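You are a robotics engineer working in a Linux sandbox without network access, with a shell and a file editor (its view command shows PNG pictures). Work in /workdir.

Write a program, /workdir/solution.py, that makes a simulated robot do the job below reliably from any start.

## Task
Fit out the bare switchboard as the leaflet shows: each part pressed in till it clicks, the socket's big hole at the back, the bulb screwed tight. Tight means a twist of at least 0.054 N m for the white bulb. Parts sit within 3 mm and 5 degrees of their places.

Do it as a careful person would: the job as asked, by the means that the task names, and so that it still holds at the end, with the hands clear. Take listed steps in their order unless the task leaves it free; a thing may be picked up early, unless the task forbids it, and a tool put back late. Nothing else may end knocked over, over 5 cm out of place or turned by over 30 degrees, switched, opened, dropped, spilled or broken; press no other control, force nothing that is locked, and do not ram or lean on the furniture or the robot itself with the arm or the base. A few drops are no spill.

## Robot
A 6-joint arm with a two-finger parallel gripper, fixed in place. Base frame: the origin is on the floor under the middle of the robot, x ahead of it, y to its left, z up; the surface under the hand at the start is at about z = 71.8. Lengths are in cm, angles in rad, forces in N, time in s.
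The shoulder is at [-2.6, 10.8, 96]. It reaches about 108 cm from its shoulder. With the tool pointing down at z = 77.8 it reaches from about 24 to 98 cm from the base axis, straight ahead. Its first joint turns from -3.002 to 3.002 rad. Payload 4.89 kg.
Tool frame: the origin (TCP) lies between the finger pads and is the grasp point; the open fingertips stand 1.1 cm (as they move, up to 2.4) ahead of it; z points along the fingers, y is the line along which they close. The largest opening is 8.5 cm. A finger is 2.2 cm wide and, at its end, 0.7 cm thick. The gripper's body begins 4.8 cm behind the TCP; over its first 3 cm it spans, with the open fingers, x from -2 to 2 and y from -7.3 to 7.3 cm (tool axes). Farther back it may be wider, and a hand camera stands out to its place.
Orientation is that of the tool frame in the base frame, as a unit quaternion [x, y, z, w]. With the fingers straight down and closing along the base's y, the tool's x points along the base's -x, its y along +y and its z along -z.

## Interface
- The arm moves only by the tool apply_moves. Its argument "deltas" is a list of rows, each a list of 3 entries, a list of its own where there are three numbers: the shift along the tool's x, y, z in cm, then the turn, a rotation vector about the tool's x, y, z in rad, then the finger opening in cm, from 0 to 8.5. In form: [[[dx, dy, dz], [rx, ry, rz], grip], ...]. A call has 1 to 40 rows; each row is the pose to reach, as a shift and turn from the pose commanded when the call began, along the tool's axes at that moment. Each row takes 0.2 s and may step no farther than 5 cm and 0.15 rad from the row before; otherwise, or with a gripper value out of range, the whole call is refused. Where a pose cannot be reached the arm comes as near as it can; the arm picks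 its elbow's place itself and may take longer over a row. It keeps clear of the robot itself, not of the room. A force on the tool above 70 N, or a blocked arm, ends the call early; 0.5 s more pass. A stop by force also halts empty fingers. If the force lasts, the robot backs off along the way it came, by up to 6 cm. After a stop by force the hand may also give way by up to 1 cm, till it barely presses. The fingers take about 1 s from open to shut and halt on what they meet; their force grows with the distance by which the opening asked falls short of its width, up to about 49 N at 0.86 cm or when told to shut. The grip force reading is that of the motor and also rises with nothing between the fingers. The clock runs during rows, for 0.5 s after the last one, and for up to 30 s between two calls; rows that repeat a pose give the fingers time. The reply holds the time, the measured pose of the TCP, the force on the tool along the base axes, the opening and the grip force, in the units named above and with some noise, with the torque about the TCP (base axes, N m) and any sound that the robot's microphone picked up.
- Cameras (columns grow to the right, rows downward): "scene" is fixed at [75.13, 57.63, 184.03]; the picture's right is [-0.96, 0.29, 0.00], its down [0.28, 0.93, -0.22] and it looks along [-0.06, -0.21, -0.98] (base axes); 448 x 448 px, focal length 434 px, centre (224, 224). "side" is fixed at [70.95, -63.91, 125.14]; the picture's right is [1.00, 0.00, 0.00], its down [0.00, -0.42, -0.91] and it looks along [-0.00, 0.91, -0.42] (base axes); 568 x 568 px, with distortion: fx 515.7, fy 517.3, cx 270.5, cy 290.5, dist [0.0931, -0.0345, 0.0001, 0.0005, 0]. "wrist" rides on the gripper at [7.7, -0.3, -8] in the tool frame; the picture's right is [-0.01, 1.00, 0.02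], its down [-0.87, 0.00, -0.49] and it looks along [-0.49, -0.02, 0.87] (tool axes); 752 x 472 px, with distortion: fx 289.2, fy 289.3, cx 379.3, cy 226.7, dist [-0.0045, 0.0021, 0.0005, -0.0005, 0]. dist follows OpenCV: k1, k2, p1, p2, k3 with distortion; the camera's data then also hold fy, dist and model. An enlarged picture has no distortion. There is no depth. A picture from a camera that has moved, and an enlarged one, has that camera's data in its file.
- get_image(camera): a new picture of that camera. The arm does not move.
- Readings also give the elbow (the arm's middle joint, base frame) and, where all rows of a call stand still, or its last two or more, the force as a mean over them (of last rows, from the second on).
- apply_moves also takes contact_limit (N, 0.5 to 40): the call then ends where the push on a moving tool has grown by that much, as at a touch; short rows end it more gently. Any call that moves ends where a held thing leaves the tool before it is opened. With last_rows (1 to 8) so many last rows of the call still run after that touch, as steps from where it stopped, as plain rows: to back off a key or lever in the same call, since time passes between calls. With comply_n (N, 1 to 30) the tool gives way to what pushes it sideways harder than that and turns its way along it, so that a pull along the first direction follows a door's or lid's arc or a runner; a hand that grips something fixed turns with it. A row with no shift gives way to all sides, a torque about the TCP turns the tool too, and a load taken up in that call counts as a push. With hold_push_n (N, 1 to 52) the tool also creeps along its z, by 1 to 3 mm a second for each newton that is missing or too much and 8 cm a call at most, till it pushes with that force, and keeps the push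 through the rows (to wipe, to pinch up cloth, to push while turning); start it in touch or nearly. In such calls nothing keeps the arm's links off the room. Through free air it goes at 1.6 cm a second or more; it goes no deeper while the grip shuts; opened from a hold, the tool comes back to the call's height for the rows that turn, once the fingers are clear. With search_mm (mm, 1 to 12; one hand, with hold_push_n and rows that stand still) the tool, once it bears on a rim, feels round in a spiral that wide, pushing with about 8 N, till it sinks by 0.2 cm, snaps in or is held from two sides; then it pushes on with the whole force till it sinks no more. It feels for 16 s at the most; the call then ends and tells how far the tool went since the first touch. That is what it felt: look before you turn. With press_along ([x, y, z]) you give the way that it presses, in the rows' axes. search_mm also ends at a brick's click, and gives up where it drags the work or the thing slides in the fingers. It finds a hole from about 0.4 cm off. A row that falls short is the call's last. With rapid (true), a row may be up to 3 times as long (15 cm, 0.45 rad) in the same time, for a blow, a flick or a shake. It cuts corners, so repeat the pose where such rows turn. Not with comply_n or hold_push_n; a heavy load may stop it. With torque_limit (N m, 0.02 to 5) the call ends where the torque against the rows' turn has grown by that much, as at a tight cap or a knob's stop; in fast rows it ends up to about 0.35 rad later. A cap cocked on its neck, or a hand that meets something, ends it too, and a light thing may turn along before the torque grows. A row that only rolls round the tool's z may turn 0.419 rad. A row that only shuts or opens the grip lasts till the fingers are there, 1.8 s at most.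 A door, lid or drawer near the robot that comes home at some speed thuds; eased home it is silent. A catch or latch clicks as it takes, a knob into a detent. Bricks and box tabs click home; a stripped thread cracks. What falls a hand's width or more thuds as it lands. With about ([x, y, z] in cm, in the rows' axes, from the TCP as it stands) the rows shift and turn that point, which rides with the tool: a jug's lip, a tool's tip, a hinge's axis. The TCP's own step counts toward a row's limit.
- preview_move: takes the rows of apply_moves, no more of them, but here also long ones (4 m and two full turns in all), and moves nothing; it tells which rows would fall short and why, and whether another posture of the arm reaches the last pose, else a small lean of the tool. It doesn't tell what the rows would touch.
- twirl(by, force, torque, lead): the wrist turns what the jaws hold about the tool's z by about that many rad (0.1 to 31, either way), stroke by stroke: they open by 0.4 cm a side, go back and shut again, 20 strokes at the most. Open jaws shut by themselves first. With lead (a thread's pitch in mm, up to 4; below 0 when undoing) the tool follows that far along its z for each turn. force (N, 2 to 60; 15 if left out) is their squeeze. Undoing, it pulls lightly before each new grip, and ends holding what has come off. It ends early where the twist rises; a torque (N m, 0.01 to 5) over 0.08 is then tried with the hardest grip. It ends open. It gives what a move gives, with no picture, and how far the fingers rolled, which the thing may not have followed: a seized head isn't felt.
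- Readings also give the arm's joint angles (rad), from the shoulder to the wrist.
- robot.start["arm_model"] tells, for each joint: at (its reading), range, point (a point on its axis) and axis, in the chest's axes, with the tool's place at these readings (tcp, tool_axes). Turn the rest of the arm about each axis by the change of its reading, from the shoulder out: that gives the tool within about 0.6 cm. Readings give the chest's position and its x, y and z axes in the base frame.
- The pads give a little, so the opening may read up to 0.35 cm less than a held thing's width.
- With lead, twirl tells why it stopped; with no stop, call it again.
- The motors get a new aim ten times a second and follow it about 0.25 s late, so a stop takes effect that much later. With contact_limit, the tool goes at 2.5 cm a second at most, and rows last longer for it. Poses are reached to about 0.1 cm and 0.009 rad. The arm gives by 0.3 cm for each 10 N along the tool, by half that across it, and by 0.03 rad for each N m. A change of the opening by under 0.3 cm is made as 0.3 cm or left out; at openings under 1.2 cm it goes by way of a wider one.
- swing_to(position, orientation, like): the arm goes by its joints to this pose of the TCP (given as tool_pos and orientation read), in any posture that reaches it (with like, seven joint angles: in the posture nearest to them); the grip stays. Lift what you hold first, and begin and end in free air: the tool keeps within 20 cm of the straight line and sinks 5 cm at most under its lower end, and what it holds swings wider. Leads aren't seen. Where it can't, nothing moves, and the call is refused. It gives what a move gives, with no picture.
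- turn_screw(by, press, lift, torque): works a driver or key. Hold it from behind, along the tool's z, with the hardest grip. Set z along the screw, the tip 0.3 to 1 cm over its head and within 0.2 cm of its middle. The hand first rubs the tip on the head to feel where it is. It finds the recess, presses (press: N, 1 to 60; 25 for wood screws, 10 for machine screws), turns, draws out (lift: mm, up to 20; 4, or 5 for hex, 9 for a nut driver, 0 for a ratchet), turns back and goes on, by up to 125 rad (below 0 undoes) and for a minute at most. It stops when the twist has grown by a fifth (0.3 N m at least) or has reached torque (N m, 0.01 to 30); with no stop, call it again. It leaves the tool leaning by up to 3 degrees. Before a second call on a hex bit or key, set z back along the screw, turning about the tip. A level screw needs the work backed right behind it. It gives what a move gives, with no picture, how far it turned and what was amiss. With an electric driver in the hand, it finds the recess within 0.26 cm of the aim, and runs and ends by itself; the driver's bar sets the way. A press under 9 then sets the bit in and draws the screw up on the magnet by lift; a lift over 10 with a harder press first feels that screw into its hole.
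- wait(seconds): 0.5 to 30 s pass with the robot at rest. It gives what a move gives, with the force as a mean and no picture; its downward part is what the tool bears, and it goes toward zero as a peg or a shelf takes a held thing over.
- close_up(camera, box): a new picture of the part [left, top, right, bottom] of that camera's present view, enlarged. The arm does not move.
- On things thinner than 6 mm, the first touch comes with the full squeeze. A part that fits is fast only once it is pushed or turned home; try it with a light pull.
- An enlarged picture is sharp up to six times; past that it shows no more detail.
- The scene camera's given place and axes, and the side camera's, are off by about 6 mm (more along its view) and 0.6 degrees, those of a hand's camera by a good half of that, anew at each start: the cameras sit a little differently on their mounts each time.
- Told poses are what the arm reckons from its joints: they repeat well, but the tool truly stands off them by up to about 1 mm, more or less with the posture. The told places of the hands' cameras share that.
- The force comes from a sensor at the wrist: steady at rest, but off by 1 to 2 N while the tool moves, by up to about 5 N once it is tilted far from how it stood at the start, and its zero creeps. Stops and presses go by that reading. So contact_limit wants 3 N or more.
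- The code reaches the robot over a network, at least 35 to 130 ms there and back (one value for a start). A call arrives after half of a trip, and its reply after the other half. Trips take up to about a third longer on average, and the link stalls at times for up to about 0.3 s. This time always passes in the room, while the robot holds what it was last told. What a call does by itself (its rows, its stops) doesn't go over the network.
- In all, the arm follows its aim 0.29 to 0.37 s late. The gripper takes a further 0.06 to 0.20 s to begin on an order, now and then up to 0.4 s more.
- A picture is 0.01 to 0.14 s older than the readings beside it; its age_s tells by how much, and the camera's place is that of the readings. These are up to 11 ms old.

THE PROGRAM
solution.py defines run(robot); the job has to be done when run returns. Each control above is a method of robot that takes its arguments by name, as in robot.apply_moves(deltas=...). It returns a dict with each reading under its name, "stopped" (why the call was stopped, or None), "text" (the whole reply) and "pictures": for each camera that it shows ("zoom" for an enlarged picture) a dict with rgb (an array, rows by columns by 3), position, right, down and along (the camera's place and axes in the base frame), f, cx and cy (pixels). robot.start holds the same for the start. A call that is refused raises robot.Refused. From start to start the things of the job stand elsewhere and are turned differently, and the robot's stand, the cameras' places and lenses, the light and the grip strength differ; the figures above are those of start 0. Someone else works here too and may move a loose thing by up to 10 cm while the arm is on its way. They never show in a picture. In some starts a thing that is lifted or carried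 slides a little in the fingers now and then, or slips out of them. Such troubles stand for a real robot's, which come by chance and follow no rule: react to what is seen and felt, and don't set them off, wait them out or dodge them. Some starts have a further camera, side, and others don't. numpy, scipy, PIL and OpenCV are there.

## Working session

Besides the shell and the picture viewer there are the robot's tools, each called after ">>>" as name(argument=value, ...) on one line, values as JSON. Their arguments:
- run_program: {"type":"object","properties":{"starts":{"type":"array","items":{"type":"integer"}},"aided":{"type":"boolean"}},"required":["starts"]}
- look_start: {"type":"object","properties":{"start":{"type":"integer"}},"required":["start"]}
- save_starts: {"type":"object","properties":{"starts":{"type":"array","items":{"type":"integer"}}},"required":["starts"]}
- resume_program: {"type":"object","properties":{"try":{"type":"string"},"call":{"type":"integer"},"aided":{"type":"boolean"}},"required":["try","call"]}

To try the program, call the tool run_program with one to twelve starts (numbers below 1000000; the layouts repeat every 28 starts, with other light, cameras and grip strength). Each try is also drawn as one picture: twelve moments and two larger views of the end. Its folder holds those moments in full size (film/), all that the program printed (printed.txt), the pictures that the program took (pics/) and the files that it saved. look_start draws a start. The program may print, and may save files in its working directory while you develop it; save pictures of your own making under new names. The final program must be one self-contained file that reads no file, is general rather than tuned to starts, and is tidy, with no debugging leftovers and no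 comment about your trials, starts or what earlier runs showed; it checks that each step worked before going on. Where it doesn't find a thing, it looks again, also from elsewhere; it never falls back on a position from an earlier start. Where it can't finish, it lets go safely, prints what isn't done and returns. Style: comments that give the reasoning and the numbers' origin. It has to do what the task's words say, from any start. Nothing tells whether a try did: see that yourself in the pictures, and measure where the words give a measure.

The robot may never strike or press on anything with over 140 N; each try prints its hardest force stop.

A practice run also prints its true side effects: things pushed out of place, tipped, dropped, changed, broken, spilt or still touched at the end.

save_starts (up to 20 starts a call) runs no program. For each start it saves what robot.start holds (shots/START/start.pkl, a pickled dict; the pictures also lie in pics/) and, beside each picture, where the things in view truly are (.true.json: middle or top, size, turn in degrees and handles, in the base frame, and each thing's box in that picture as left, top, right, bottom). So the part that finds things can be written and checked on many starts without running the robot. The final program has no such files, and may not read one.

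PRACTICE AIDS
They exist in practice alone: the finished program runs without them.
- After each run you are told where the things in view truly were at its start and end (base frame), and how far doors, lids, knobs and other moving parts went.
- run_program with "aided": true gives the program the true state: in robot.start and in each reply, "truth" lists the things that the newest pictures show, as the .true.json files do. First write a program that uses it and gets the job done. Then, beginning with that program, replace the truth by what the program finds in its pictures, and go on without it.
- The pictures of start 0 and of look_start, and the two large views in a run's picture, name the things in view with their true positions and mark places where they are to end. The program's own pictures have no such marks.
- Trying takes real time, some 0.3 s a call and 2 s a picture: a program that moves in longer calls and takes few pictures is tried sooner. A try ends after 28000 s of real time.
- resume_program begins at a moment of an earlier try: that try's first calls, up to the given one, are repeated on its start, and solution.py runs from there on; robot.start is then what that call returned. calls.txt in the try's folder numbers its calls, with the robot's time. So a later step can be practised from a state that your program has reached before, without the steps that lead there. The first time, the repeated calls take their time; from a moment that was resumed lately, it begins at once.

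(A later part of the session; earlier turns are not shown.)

>>> run_program(starts=[287,301,304,241,314,315,316,322,323,326,328,330])

```text
start 287: the program ran to its end; ended at 936 s after 538 calls; force stops 0; side effects: none; picture: runs/028_start287/film.png
truly, at the start (base frame, cm): bare switchboard middle [83.1, 45.3, 74.5], turned -59.0 degrees; bulb holder middle [51.3, 80.0, 75.4], turned -57.0 degrees; three-pin module middle [46.7, 72.2, 74.8], turned -57.0 degrees; china fuse base middle [60.4, 61.0, 74.6], turned 118.0 degrees; pilot lamp middle [50.1, 62.4, 74.3], turned 129.0 degrees; white switch middle [38.6, 69.3, 74.7], turned 76.0 degrees; white switch middle [55.3, 50.2, 74.7], turned -84.0 degrees; fan regulator middle [53.1, 68.4, 75.0], turned -47.0 degrees; red switch middle [63.8, 56.7, 74.7], turned 106.0 degrees; china fuse carrier middle [62.4, 50.3, 74.5], turned 139.0 degrees; regulator knob middle [68.6, 69.5, 73.8], turned -170.0 degrees; blue adaptor middle [57.8, 73.3, 75.1], turned -46.0 degrees; white bulb middle [69.0, 61.4, 77.0], turned -90.0 degrees
truly, at the end (base frame, cm): bare switchboard middle [83.1, 45.2, 74.5], turned -58.0 degrees; bulb holder middle [81.5, 54.7, 77.3], turned -43.0 degrees; three-pin module middle [90.9, 39.5, 76.7], turned -58.0 degrees; china fuse base middle [85.1, 48.9, 76.5], turned 122.0 degrees; pilot lamp middle [87.6, 44.8, 76.6], turned -85.0 degrees; white switch middle [76.7, 47.7, 76.6], turned 122.0 degrees; white switch middle [74.0, 52.0, 76.6], turned -58.0 degrees; fan regulator middle [80.4, 41.7, 76.9], turned -58.0 degrees; red switch middle [84.3, 35.4, 76.6], turned 122.0 degrees; china fuse carrier middle [85.1, 48.9, 78.5], turned -58.0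 degrees; regulator knob middle [80.4, 41.7, 78.7], turned 153.0 degrees; blue adaptor middle [91.0, 39.6, 78.7], turned -58.0 degrees; white bulb middle [81.5, 54.7, 81.6], turned 54.0 degrees
truly, parts that move: matchbox tray slides from 0 (shut) to 38 (open) mm: 0 at the start, 0 to 0 on the way, 0 at the end
Trying again: the adaptor has slipped out of the fingers.
Looking for the adaptor.
Each part has clicked in, and the bulb is tight.

start 301: the program ran to its end; ended at 931 s after 541 calls; force stops 0; side effects: none; picture: runs/028_start301/film.png
truly, at the start (base frame, cm): bare switchboard middle [89.9, 35.4, 73.8], turned -54.0 degrees; bulb holder middle [63.5, 62.8, 74.7], turned 103.0 degrees; three-pin module middle [55.5, 56.0, 74.1], turned -68.0 degrees; china fuse base middle [65.2, 54.7, 73.9], turned -157.0 degrees; pilot lamp middle [58.3, 50.6, 74.0], turned 83.0 degrees; white switch middle [52.0, 65.2, 74.0], turned -109.0 degrees; white switch middle [67.2, 44.7, 74.0], turned 63.0 degrees; fan regulator middle [64.2, 74.5, 74.3], turned -109.0 degrees; red switch middle [72.0, 51.9, 74.0], turned -14.0 degrees; china fuse carrier middle [73.3, 60.8, 74.2], turned 127.0 degrees; regulator knob middle [48.3, 62.1, 73.5], turned -21.0 degrees; blue adaptor middle [56.1, 71.5, 74.4], turned -158.0 degrees; white bulb middle [78.2, 54.5, 76.3], turned -140.0 degrees
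truly, at the end (base frame, cm): bare switchboard middle [82.7, 30.9, 73.8], turned -42.0 degrees; bulb holder middle [78.4, 39.7, 76.6], turned 59.0 degrees; three-pin module middle [91.9, 27.6, 76.0], turned -42.0 degrees; china fuse base middle [83.6, 35.1, 75.8], turned 138.0 degrees; pilot lamp middle [87.2, 31.8, 76.0], turned 41.0 degrees; white switch middle [75.7, 31.4, 76.0], turned -42.0 degrees; white switch middle [71.9, 34.8, 76.0], turned 138.0 degrees; fan regulator middle [81.1, 26.7, 76.2], turned -132.0 degrees; red switch middle [86.6, 21.7, 76.0], turned -42.0 degrees; china fuse carrier middle [83.6, 35.1, 77.8], turned 138.0 degrees; regulator knob middle [81.1, 26.7, 78.0], turned -63.0 degrees; blue adaptor middle [92.0, 27.7, 78.1], turned -42.0 degrees; white bulb middle [78.4, 39.7, 81.0], turned 36.0 degrees
truly, parts that move: matchbox tray slides from 0 (shut) to 34 (open) mm: 0 at the start, 0 to 0 on the way, 0 at the end
Trying again: stopped on the way: stopped in row 7: the held thing left the tool; the commanded pose is now the measured one.
Looking for the white switch.
Each part has clicked in, and the bulb is tight.

start 304: the program ran to its end; ended at 945 s after 527 calls; force stops 0; side effects: none; picture: runs/028_start304/film.png
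truly, at the start (base frame, cm): bare switchboard middle [70.8, 42.3, 73.4], turned -37.0 degrees; bulb holder middle [33.4, 61.5, 74.2], turned 146.0 degrees; three-pin module middle [37.7, 77.4, 73.7], turned -73.0 degrees; china fuse base middle [51.9, 57.6, 73.5], turned 101.0 degrees; pilot lamp middle [57.5, 55.0, 72.4], turned -44.0 degrees; white switch middle [26.9, 62.5, 73.6], turned 107.0 degrees; white switch middle [42.6, 46.4, 72.8], turned 30.0 degrees; fan regulator middle [32.7, 71.9, 73.8], turned -61.0 degrees; red switch middle [44.4, 62.8, 73.6], turned -27.0 degrees; china fuse carrier middle [49.3, 67.4, 73.8], turned 139.0 degrees; regulator knob middle [38.0, 53.6, 73.1], turned 13.0 degrees; blue adaptor middle [43.0, 72.3, 74.0], turned -37.0 degrees; white bulb middle [55.3, 62.9, 75.8], turned 45.0 degrees
truly, at the end (base frame, cm): bare switchboard middle [70.7, 42.1, 73.4], turned -37.0 degrees; bulb holder middle [65.9, 49.8, 76.0], turned 100.0 degrees; three-pin module middle [79.5, 39.7, 75.5], turned -36.0 degrees; china fuse base middle [71.1, 46.0, 75.3], turned -37.0 degrees; pilot lamp middle [74.8, 43.2, 75.4], turned -44.0 degrees; white switch middle [60.3, 44.8, 75.4], turned 143.0 degrees; white switch middle [64.1, 42.0, 75.4], turned -37.0 degrees; fan regulator middle [69.5, 38.0, 75.6], turned -127.0 degrees; red switch middle [75.1, 33.8, 75.4], turned -37.0 degrees; china fuse carrier middle [71.1, 46.0, 77.2], turned 144.0 degrees; regulator knob middle [69.5, 38.0, 77.3], turned 20.0 degrees; blue adaptor middle [79.6, 39.8, 77.4], turned -36.0 degrees; white bulb middle [65.9, 49.8, 80.1], turned -57.0 degrees; fittings board middle [41.9, 64.2, 72.2], turned -37.0 degrees
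truly, parts that move: power key slides from 0 (shut) to 2 (open) mm: -0 at the start, -0 to -0 on the way, -0 at the end; plus key slides from 0 (shut) to 2 (open) mm: -0 at the start, -0 to -0 on the way, -0 at the end; matchbox tray slides from 0 (shut) to 33 (open) mm: 0 at the start, 0 to 0 on the way, 0 at the end; minus key slides from 0 (shut) to 2 (open) mm: -0 at the start, -0 to -0 on the way, -0 at the end
Trying again: the regulator is no longer where it was.
Looking for the regulator.
Each part has clicked in, and the bulb is tight.

start 241: the program ran to its end; ended at 976 s after 639 calls; force stops 1, the hardest at 70 N; side effects: none; picture: runs/028_start241/film.png
truly, at the start (base frame, cm): bare switchboard middle [79.7, 25.9, 73.8], turned -44.0 degrees; bulb holder middle [42.1, 57.3, 74.6], turned -108.0 degrees; three-pin module middle [46.9, 64.7, 73.9], turned 0.0 degrees; china fuse base middle [58.1, 47.6, 73.9], turned 53.0 degrees; pilot lamp middle [50.6, 39.6, 73.6], turned -102.0 degrees; white switch middle [36.2, 54.7, 73.8], turned -91.0 degrees; white switch middle [53.4, 39.9, 74.0], turned -173.0 degrees; fan regulator middle [50.1, 53.8, 74.2], turned -73.0 degrees; red switch middle [59.7, 39.1, 74.0], turned 127.0 degrees; china fuse carrier middle [61.5, 52.4, 74.2], turned 131.0 degrees; regulator knob middle [44.8, 49.2, 73.6], turned -8.0 degrees; blue adaptor middle [56.7, 58.1, 74.3], turned -49.0 degrees; white bulb middle [80.0, 51.5, 73.7], turned 149.0 degrees
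truly, at the end (base frame, cm): bare switchboard middle [79.7, 26.0, 73.8], turned -45.0 degrees; bulb holder middle [76.3, 33.8, 76.3], turned -138.0 degrees; three-pin module middle [87.5, 22.7, 75.7], turned -44.0 degrees; china fuse base middle [80.6, 29.6, 75.6], turned 135.0 degrees; pilot lamp middle [83.6, 26.6, 75.7], turned -123.0 degrees; white switch middle [73.6, 26.7, 75.7], turned -44.0 degrees; white switch middle [70.5, 29.9, 75.7], turned -45.0 degrees; fan regulator middle [78.1, 22.4, 75.9], turned -134.0 degrees; red switch middle [82.7, 17.8, 75.7], turned 135.0 degrees; china fuse carrier middle [80.6, 29.6, 77.3], turned 136.0 degrees; regulator knob middle [78.1, 22.4, 77.5], turned -52.0 degrees; blue adaptor middle [87.6, 22.9, 77.5], turned -45.0 degrees; white bulb middle [73.0, 32.2, 77.4], turned -6.0 degrees; fittings board middle [54.1, 51.0, 72.7], turned -49.0 degrees
truly, parts that move: matchbox tray slides from 0 (shut) to 37 (open) mm: 0 at the start, 0 to 0 on the way, 0 at the end; black gas knob turns from 0 (shut) to 160 (open) degrees: 0 at the start, 0 to 0 on the way, 0 at the end
Trying again: the bulb is no longer where it was.
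Trying again: there is no way to grip the bulb.
Trying again: there is no way to grip the bulb.
Trying again: there is no way to grip the bulb.
Trying again: there is no way to grip the bulb.
Trying again: there is no way to grip the bulb.
Trying again: there is no way to grip the bulb.
Trying again: there is no way to grip the bulb.
Trying again: there is no way to grip the bulb.
Trying again: there is no way to grip the bulb.
Trying again: there is no way to grip the bulb.
Trying again: there is no way to grip the bulb.
Trying again: there is no way to grip the bulb.
Trying again: there is no way to grip the bulb.
Giving up: the bulb could not be fitted.
Not done: the bulb is not fitted.

start 314: the program ran to its end; ended at 917 s after 511 calls; force stops 0; side effects: none; picture: runs/028_start314/film.png
truly, at the start (base frame, cm): bare switchboard middle [77.5, 44.0, 74.4], turned -45.0 degrees; bulb holder middle [47.0, 58.0, 75.3], turned -146.0 degrees; three-pin module middle [48.9, 80.9, 74.7], turned 36.0 degrees; china fuse base middle [50.8, 67.7, 74.5], turned -134.0 degrees; pilot lamp middle [36.0, 65.6, 74.2], turned -93.0 degrees; white switch middle [35.8, 69.7, 74.7], turned -122.0 degrees; white switch middle [56.1, 50.1, 74.7], turned -122.0 degrees; fan regulator middle [42.9, 75.8, 74.9], turned -29.0 degrees; red switch middle [56.1, 61.8, 74.7], turned 56.0 degrees; china fuse carrier middle [62.0, 72.8, 74.8], turned 40.0 degrees; regulator knob middle [40.8, 63.7, 74.1], turned -113.0 degrees; blue adaptor middle [54.6, 74.6, 75.0], turned -45.0 degrees; white bulb middle [66.4, 62.7, 77.0], turned 12.0 degrees
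truly, at the end (base frame, cm): bare switchboard middle [77.5, 44.0, 74.4], turned -45.0 degrees; bulb holder middle [73.7, 53.2, 77.3], turned -176.0 degrees; three-pin module middle [86.6, 40.1, 76.7], turned -45.0 degrees; china fuse base middle [78.6, 48.2, 76.4], turned 135.0 degrees; pilot lamp middle [82.1, 44.6, 76.6], turned 87.0 degrees; white switch middle [70.5, 45.0, 76.6], turned -45.0 degrees; white switch middle [66.8, 48.7, 76.6], turned -45.0 degrees; fan regulator middle [75.6, 39.8, 76.8], turned 45.0 degrees; red switch middle [80.9, 34.5, 76.6], turned 135.0 degrees; china fuse carrier middle [78.6, 48.2, 78.5], turned -45.0 degrees; regulator knob middle [75.6, 39.8, 78.7], turned -173.0 degrees; blue adaptor middle [86.7, 40.2, 78.7], turned -45.0 degrees; white bulb middle [73.7, 53.2, 81.7], turned 148.0 degrees
truly, parts that move: power key slides from 0 (shut) to 2 (open) mm: -0 at the start, -0 to -0 on the way, -0 at the end; matchbox tray slides from 0 (shut) to 34 (open) mm: 0 at the start, 0 to 0 on the way, 0 at the end; minus key slides from 0 (shut) to 2 (open) mm: -0 at the start, -0 to -0 on the way, -0 at the end
Each part has clicked in, and the bulb is tight.

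start 315: the program ran to its end; ended at 952 s after 558 calls; force stops 0; side effects: none; picture: runs/028_start315/film.png
truly, at the start (base frame, cm): bare switchboard middle [83.1, 45.3, 74.5], turned -59.0 degrees; bulb holder middle [51.3, 80.0, 75.4], turned -57.0 degrees; three-pin module middle [46.7, 72.2, 74.8], turned -57.0 degrees; china fuse base middle [60.4, 61.0, 74.6], turned 118.0 degrees; pilot lamp middle [50.1, 62.4, 74.3], turned 129.0 degrees; white switch middle [38.6, 69.3, 74.7], turned 76.0 degrees; white switch middle [55.3, 50.2, 74.7], turned -84.0 degrees; fan regulator middle [53.1, 68.4, 75.0], turned -47.0 degrees; red switch middle [63.8, 56.7, 74.7], turned 106.0 degrees; china fuse carrier middle [62.4, 50.3, 74.5], turned 139.0 degrees; regulator knob middle [68.6, 69.5, 73.8], turned -170.0 degrees; blue adaptor middle [57.8, 73.3, 75.1], turned -46.0 degrees; white bulb middle [69.0, 61.4, 77.0], turned -90.0 degrees; fittings board middle [55.3, 65.1, 73.3], turned -46.0 degrees
truly, at the end (base frame, cm): bare switchboard middle [83.0, 45.4, 74.5], turned -58.0 degrees; bulb holder middle [81.3, 54.8, 77.3], turned -102.0 degrees; three-pin module middle [90.8, 39.7, 76.7], turned -58.0 degrees; china fuse base middle [85.0, 49.1, 76.5], turned 122.0 degrees; pilot lamp middle [87.5, 45.0, 76.6], turned 126.0 degrees; white switch middle [76.6, 47.7, 76.6], turned 122.0 degrees; white switch middle [73.9, 52.0, 76.6], turned -58.0 degrees; fan regulator middle [80.3, 41.8, 76.9], turned -148.0 degrees; red switch middle [84.3, 35.6, 76.6], turned 122.0 degrees; china fuse carrier middle [85.0, 49.1, 78.5], turned -58.0 degrees; regulator knob middle [80.3, 41.8, 78.7], turned 165.0 degrees; blue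 adaptor middle [91.0, 39.8, 78.7], turned -58.0 degrees; white bulb middle [81.3, 54.8, 81.6], turned 100.0 degrees
truly, parts that move: matchbox tray slides from 0 (shut) to 38 (open) mm: 0 at the start, 0 to 0 on the way, 0 at the end
Each part has clicked in, and the bulb is tight.

start 316: the program ran to its end; ended at 903 s after 329 calls; force stops 0; side effects: none; picture: runs/028_start316/film.png
truly, at the start (base frame, cm): bare switchboard middle [75.1, 49.2, 73.4], turned -39.0 degrees; bulb holder middle [36.3, 74.0, 74.2], turned -126.0 degrees; three-pin module middle [40.6, 80.5, 73.7], turned -149.0 degrees; china fuse base middle [47.5, 61.5, 73.5], turned 55.0 degrees; pilot lamp middle [31.1, 65.5, 72.7], turned -162.0 degrees; white switch middle [36.5, 61.8, 73.6], turned 24.0 degrees; white switch middle [48.8, 51.8, 73.6], turned -14.0 degrees; fan regulator middle [40.2, 67.2, 73.8], turned 70.0 degrees; red switch middle [53.3, 58.7, 73.6], turned 121.0 degrees; china fuse carrier middle [50.1, 82.6, 72.6], turned -174.0 degrees; regulator knob middle [44.0, 55.8, 73.1], turned -130.0 degrees; blue adaptor middle [46.9, 74.9, 73.9], turned -52.0 degrees; white bulb middle [56.7, 64.1, 75.6], turned 174.0 degrees
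truly, at the end (base frame, cm): bare switchboard middle [75.1, 49.2, 73.4], turned -39.0 degrees; bulb holder middle [70.9, 56.8, 75.9], turned -135.0 degrees; three-pin module middle [83.3, 46.7, 75.4], turned -39.0 degrees; china fuse base middle [75.7, 52.9, 75.2], turned 141.0 degrees; pilot lamp middle [31.1, 65.5, 72.7], turned -162.0 degrees; white switch middle [36.5, 61.8, 73.6], turned 24.0 degrees; white switch middle [48.8, 51.8, 73.6], turned -14.0 degrees; fan regulator middle [40.2, 67.2, 73.8], turned 70.0 degrees; red switch middle [53.3, 58.7, 73.6], turned 121.0 degrees; china fuse carrier middle [50.1, 82.6, 72.6], turned -174.0 degrees; regulator knob middle [44.0, 55.8, 73.1], turned -130.0 degrees; blue adaptor middle [46.9, 74.9, 73.9], turned -52.0 degrees; white bulb middle [56.7, 64.1, 75.6], turned 174.0 degrees
truly, parts that move: power key slides from 0 (shut) to 2 (open) mm: -0 at the start, -0 to -0 on the way, -0 at the end; minus key slides from 0 (shut) to 2 (open) mm: -0 at the start, -0 to -0 on the way, -0 at the end; plus key slides from 0 (shut) to 2 (open) mm: -0 at the start, -0 to -0 on the way, -0 at the end; black gas knob turns from 0 (shut) to 160 (open) degrees: 0 at the start, 0 to 0 on the way, 0 at the end; matchbox tray slides from 0 (shut) to 37 (open) mm: 0 at the start, 0 to 0 on the way, 0 at the end; brass gas spindle turns from 0 (shut) to 160 (open) degrees: 0 at the start, 0 to 0 on the way, 0 at the end
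Looking for the pilot lamp.
Looking for the pilot lamp.
Looking for the pilot lamp.
Giving up: the pilot lamp is nowhere to be seen.
Not done: the pilot lamp is not fitted; the white switch is not fitted; the white switch is not fitted; the regulator is not fitted; the red switch is not fitted; the fuse carrier is not fitted; the knob is not fitted; the adaptor is not fitted; the bulb is not fitted.

start 322: the program ran to its end; ended at 843 s after 494 calls; force stops 1, the hardest at 70 N; side effects: none; picture: runs/028_start322/film.png
truly, at the start (base frame, cm): bare switchboard middle [65.1, 46.6, 74.7], turned -39.0 degrees; bulb holder middle [29.6, 73.6, 75.5], turned 29.0 degrees; three-pin module middle [38.4, 83.6, 75.0], turned -175.0 degrees; china fuse base middle [41.8, 63.8, 74.8], turned 115.0 degrees; pilot lamp middle [36.6, 56.7, 74.5], turned -131.0 degrees; white switch middle [22.5, 66.3, 74.5], turned -52.0 degrees; white switch middle [43.0, 47.6, 74.6], turned 119.0 degrees; fan regulator middle [28.4, 79.4, 74.8], turned -48.0 degrees; red switch middle [44.3, 58.8, 74.9], turned 91.0 degrees; china fuse carrier middle [48.2, 69.7, 75.1], turned 137.0 degrees; regulator knob middle [33.3, 63.5, 74.4], turned -24.0 degrees; blue adaptor middle [36.2, 73.3, 75.3], turned 20.0 degrees; white bulb middle [53.6, 64.5, 77.1], turned -23.0 degrees
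truly, at the end (base frame, cm): bare switchboard middle [65.0, 46.6, 74.7], turned -39.0 degrees; bulb holder middle [60.6, 54.6, 77.4], turned -21.0 degrees; three-pin module middle [73.8, 44.0, 76.8], turned -39.0 degrees; china fuse base middle [65.6, 50.6, 76.6], turned -39.0 degrees; pilot lamp middle [69.2, 47.7, 76.7], turned -136.0 degrees; white switch middle [54.8, 49.8, 76.7], turned -39.0 degrees; white switch middle [58.5, 46.8, 76.7], turned 141.0 degrees; fan regulator middle [63.7, 42.6, 76.9], turned -129.0 degrees; red switch middle [69.2, 38.2, 76.7], turned 141.0 degrees; china fuse carrier middle [65.6, 50.6, 78.5], turned 141.0 degrees; regulator knob middle [63.7, 42.6, 78.6], turned -38.0 degrees; blue adaptor middle [73.9, 44.1, 78.7], turned -38.0 degrees; white bulb middle [60.6, 54.6, 81.5], turned -109.0 degrees; fittings board middle [40.5, 67.3, 73.5], turned -43.0 degrees
truly, parts that move: matchbox tray slides from 0 (shut) to 37 (open) mm: 0 at the start, 0 to 0 on the way, 0 at the end
Trying again: the red switch is no longer where it was.
Each part has clicked in, and the bulb is tight.

start 323: the program ran to its end; ended at 926 s after 551 calls; force stops 0; side effects: none; picture: runs/028_start323/film.png
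truly, at the start (base frame, cm): bare switchboard middle [79.0, 43.3, 73.8], turned -35.0 degrees; bulb holder middle [53.9, 78.3, 74.6], turned -161.0 degrees; three-pin module middle [56.2, 66.4, 74.1], turned -43.0 degrees; china fuse base middle [61.4, 62.7, 73.9], turned -15.0 degrees; pilot lamp middle [53.7, 51.8, 72.9], turned -47.0 degrees; white switch middle [45.4, 64.3, 74.0], turned 83.0 degrees; white switch middle [58.8, 47.3, 73.3], turned -28.0 degrees; fan regulator middle [41.9, 73.0, 73.5], turned -125.0 degrees; red switch middle [68.3, 58.5, 74.0], turned 160.0 degrees; china fuse carrier middle [66.6, 68.2, 74.2], turned 141.0 degrees; regulator knob middle [49.6, 68.8, 73.6], turned 15.0 degrees; blue adaptor middle [60.9, 73.1, 74.4], turned -36.0 degrees; white bulb middle [72.0, 63.8, 76.0], turned -175.0 degrees
truly, at the end (base frame, cm): bare switchboard middle [78.2, 42.9, 73.8], turned -35.0 degrees; bulb holder middle [73.5, 50.0, 76.3], turned 149.0 degrees; three-pin module middle [86.5, 40.9, 75.8], turned -35.0 degrees; china fuse base middle [78.5, 46.6, 75.6], turned -35.0 degrees; pilot lamp middle [82.0, 44.1, 75.7], turned 35.0 degrees; white switch middle [68.4, 45.2, 75.7], turned 145.0 degrees; white switch middle [72.1, 42.6, 75.7], turned -35.0 degrees; fan regulator middle [77.2, 39.0, 75.9], turned 145.0 degrees; red switch middle [82.5, 35.3, 75.7], turned 145.0 degrees; china fuse carrier middle [78.5, 46.6, 77.4], turned 145.0 degrees; regulator knob middle [77.2, 39.0, 77.5], turned -5.0 degrees; blue adaptor middle [86.6, 41.1, 77.5], turned -35.0 degrees; white bulb middle [73.5, 50.0, 80.1], turned -86.0 degrees
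truly, parts that move: matchbox tray slides from 0 (shut) to 34 (open) mm: 0 at the start, 0 to 0 on the way, 0 at the end
Each part has clicked in, and the bulb is tight.

start 326: the program ran to its end; ended at 905 s after 540 calls; force stops 0; side effects: none; picture: runs/028_start326/film.png
truly, at the start (base frame, cm): bare switchboard middle [84.2, 32.8, 73.1], turned -60.0 degrees; bulb holder middle [60.0, 59.0, 74.0], turned -47.0 degrees; three-pin module middle [61.6, 71.9, 73.4], turned 157.0 degrees; china fuse base middle [67.5, 44.6, 73.2], turned 27.0 degrees; pilot lamp middle [52.5, 46.9, 72.4], turned -138.0 degrees; white switch middle [48.2, 64.6, 73.4], turned 144.0 degrees; white switch middle [63.5, 40.3, 73.4], turned 114.0 degrees; fan regulator middle [55.0, 64.8, 73.6], turned 118.0 degrees; red switch middle [63.0, 54.1, 73.4], turned 141.0 degrees; china fuse carrier middle [46.5, 60.6, 73.1], turned 48.0 degrees; regulator knob middle [50.2, 54.9, 72.9], turned -82.0 degrees; blue adaptor middle [55.8, 52.5, 73.7], turned 89.0 degrees; white bulb middle [73.4, 50.9, 75.6], turned -1.0 degrees
truly, at the end (base frame, cm): bare switchboard middle [84.2, 32.8, 73.1], turned -60.0 degrees; bulb holder middle [82.8, 42.0, 75.8], turned -79.0 degrees; three-pin module middle [91.6, 27.2, 75.3], turned -59.0 degrees; china fuse base middle [86.2, 36.4, 75.0], turned -60.0 degrees; pilot lamp middle [88.5, 32.3, 75.2], turned -146.0 degrees; white switch middle [75.6, 39.5, 75.2], turned 120.0 degrees; white switch middle [78.0, 35.3, 75.2], turned 120.0 degrees; fan regulator middle [81.5, 29.5, 75.4], turned 31.0 degrees; red switch middle [85.1, 23.4, 75.2], turned 120.0 degrees; china fuse carrier middle [86.2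, 36.4, 77.0], turned -59.0 degrees; regulator knob middle [81.5, 29.5, 77.1], turned -82.0 degrees; blue adaptor middle [91.7, 27.2, 77.2], turned -60.0 degrees; white bulb middle [82.8, 42.1, 80.0], turned 77.0 degrees
truly, parts that move: matchbox tray slides from 0 (shut) to 37 (open) mm: 0 at the start, 0 to 0 on the way, 0 at the end; minus key slides from 0 (shut) to 2 (open) mm: -0 at the start, -0 to -0 on the way, -0 at the end
Each part has clicked in, and the bulb is tight.

start 328: the program ran to its end; ended at 978 s after 573 calls; force stops 0; side effects: none; picture: runs/028_start328/film.png
truly, at the start (base frame, cm): bare switchboard middle [76.8, 50.5, 73.3], turned -45.0 degrees; bulb holder middle [49.1, 73.2, 74.1], turned -151.0 degrees; three-pin module middle [52.4, 87.1, 72.8], turned -158.0 degrees; china fuse base middle [60.2, 62.1, 73.4], turned 121.0 degrees; pilot lamp middle [33.9, 75.6, 72.4], turned -76.0 degrees; white switch middle [38.8, 68.6, 73.5], turned 77.0 degrees; white switch middle [56.8, 53.6, 73.5], turned 168.0 degrees; fan regulator middle [40.4, 82.2, 73.0], turned 41.0 degrees; red switch middle [50.7, 65.7, 73.5], turned 142.0 degrees; china fuse carrier middle [59.5, 71.0, 73.7], turned 138.0 degrees; regulator knob middle [40.6, 64.4, 72.8], turned -141.0 degrees; blue adaptor middle [54.1, 76.2, 73.9], turned -42.0 degrees; white bulb middle [66.5, 71.1, 73.7], turned 85.0 degrees
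truly, at the end (base frame, cm): bare switchboard middle [75.8, 49.6, 73.3], turned -45.0 degrees; bulb holder middle [72.4, 57.5, 75.8], turned -151.0 degrees; three-pin module middle [83.7, 46.2, 75.3], turned -45.0 degrees; china fuse base middle [76.7, 53.2, 75.1], turned 135.0 degrees; pilot lamp middle [79.8, 50.1, 75.2], turned -84.0 degrees; white switch middle [66.5, 53.5, 75.2], turned 135.0 degrees; white switch middle [69.7, 50.3, 75.2], turned 135.0 degrees; fan regulator middle [74.1, 45.9, 75.4], turned -45.0 degrees; red switch middle [78.8, 41.2, 75.2], turned 135.0 degrees; china fuse carrier middle [76.7, 53.2, 76.9], turned 135.0 degrees; regulator knob middle [74.1, 45.9, 77.0], turned -159.0 degrees; blue adaptor middle [83.8, 46.3, 77.1], turned -45.0 degrees; white bulb middle [72.4, 57.5, 79.7], turned -114.0 degrees
truly, parts that move: matchbox tray slides from 0 (shut) to 36 (open) mm: 0 at the start, 0 to 0 on the way, 0 at the end
Each part has clicked in, and the bulb is tight.

start 330: the program ran to its end; ended at 915 s after 527 calls; force stops 0; side effects: none; picture: runs/028_start330/film.png
truly, at the start (base frame, cm): bare switchboard middle [79.1, 40.6, 73.1], turned -42.0 degrees; bulb holder middle [52.6, 70.3, 73.9], turned 51.0 degrees; three-pin module middle [54.4, 85.0, 72.6], turned 74.0 degrees; china fuse base middle [63.4, 59.9, 73.2], turned 29.0 degrees; pilot lamp middle [65.7, 53.6, 72.1], turned -121.0 degrees; white switch middle [41.4, 67.0, 73.3], turned 42.0 degrees; white switch middle [58.7, 56.3, 73.3], turned -134.0 degrees; fan regulator middle [46.4, 71.1, 73.5], turned 87.0 degrees; red switch middle [57.6, 63.8, 73.3], turned 102.0 degrees; china fuse carrier middle [62.4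, 70.6, 73.4], turned 144.0 degrees; regulator knob middle [45.2, 61.9, 72.8], turned 79.0 degrees; blue adaptor middle [56.1, 75.3, 73.6], turned -40.0 degrees; white bulb middle [68.3, 66.3, 75.4], turned 38.0 degrees
truly, at the end (base frame, cm): bare switchboard middle [79.1, 40.6, 73.1], turned -42.0 degrees; bulb holder middle [75.2, 48.6, 75.6], turned 39.0 degrees; three-pin module middle [87.4, 37.5, 75.1], turned -42.0 degrees; china fuse base middle [79.9, 44.4, 74.9], turned -42.0 degrees; pilot lamp middle [83.1, 41.4, 75.1], turned -37.0 degrees; white switch middle [72.7, 41.1, 75.1], turned -42.0 degrees; white switch middle [69.2, 44.3, 75.1], turned -42.0 degrees; fan regulator middle [77.5, 36.8, 75.3], turned 138.0 degrees; red switch middle [82.6, 32.2, 75.1], turned -42.0 degrees; china fuse carrier middle [79.9, 44.4, 76.8], turned 138.0 degrees; regulator knob middle [77.5, 36.8, 76.9], turned 67.0 degrees; blue adaptor middle [87.5, 37.6, 77.0], turned -42.0 degrees; white bulb middle [75.2, 48.6, 79.6], turned 140.0 degrees
truly, parts that move: matchbox tray slides from 0 (shut) to 35 (open) mm: 0 at the start, 0 to 0 on the way, 0 at the end; brass gas spindle turns from 0 (shut) to 160 (open) degrees: 0 at the start, 0 to 0 on the way, 0 at the end
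Trying again: the adaptor has slipped out of the fingers.
Looking for the adaptor.
Each part has clicked in, and the bulb is tight.
```

```bash
cd /workdir && wc -l src/*.py && cat lg build.sh final.sh
```

```text
    86 src/00_head.py
    43 src/01_note.py
   112 src/10_shape.py
   158 src/20_parts.py
   207 src/30_vision.py
   110 src/32_find.py
   194 src/34_spot.py
   152 src/40_arm.py
    49 src/42_eyes.py
    54 src/45_ground.py
   354 src/50_bench.py
   141 src/60_plan.py
   639 src/70_job.py
    18 src/99_dev.py
  2317 total
#!/bin/sh
# lg run pattern n
grep -A$3 -m1 "$2" runs/$1/log.txt | sed 's/  */ /g; s/; the commanded.*//; s/np.float64//g; s/\x27//g' | cut -c1-${4:-130}
#!/bin/sh
cd /workdir && cat src/*.py > solution.py && python3 -m py_compile solution.py && python3 -m pyflakes solution.py 2>/dev/null; wc solution.py
#!/bin/sh
# builds solution.py without the DEV lines
cd /workdir && cat $(ls src/*.py | grep -v -e 01_note -e 99_dev) | grep -v -e '# DEV$' -e '^ *note(' > solution.py && python3 -m py_compile solution.py && python3 -m pyflakes solution.py 2>/dev/null; wc solution.py
```

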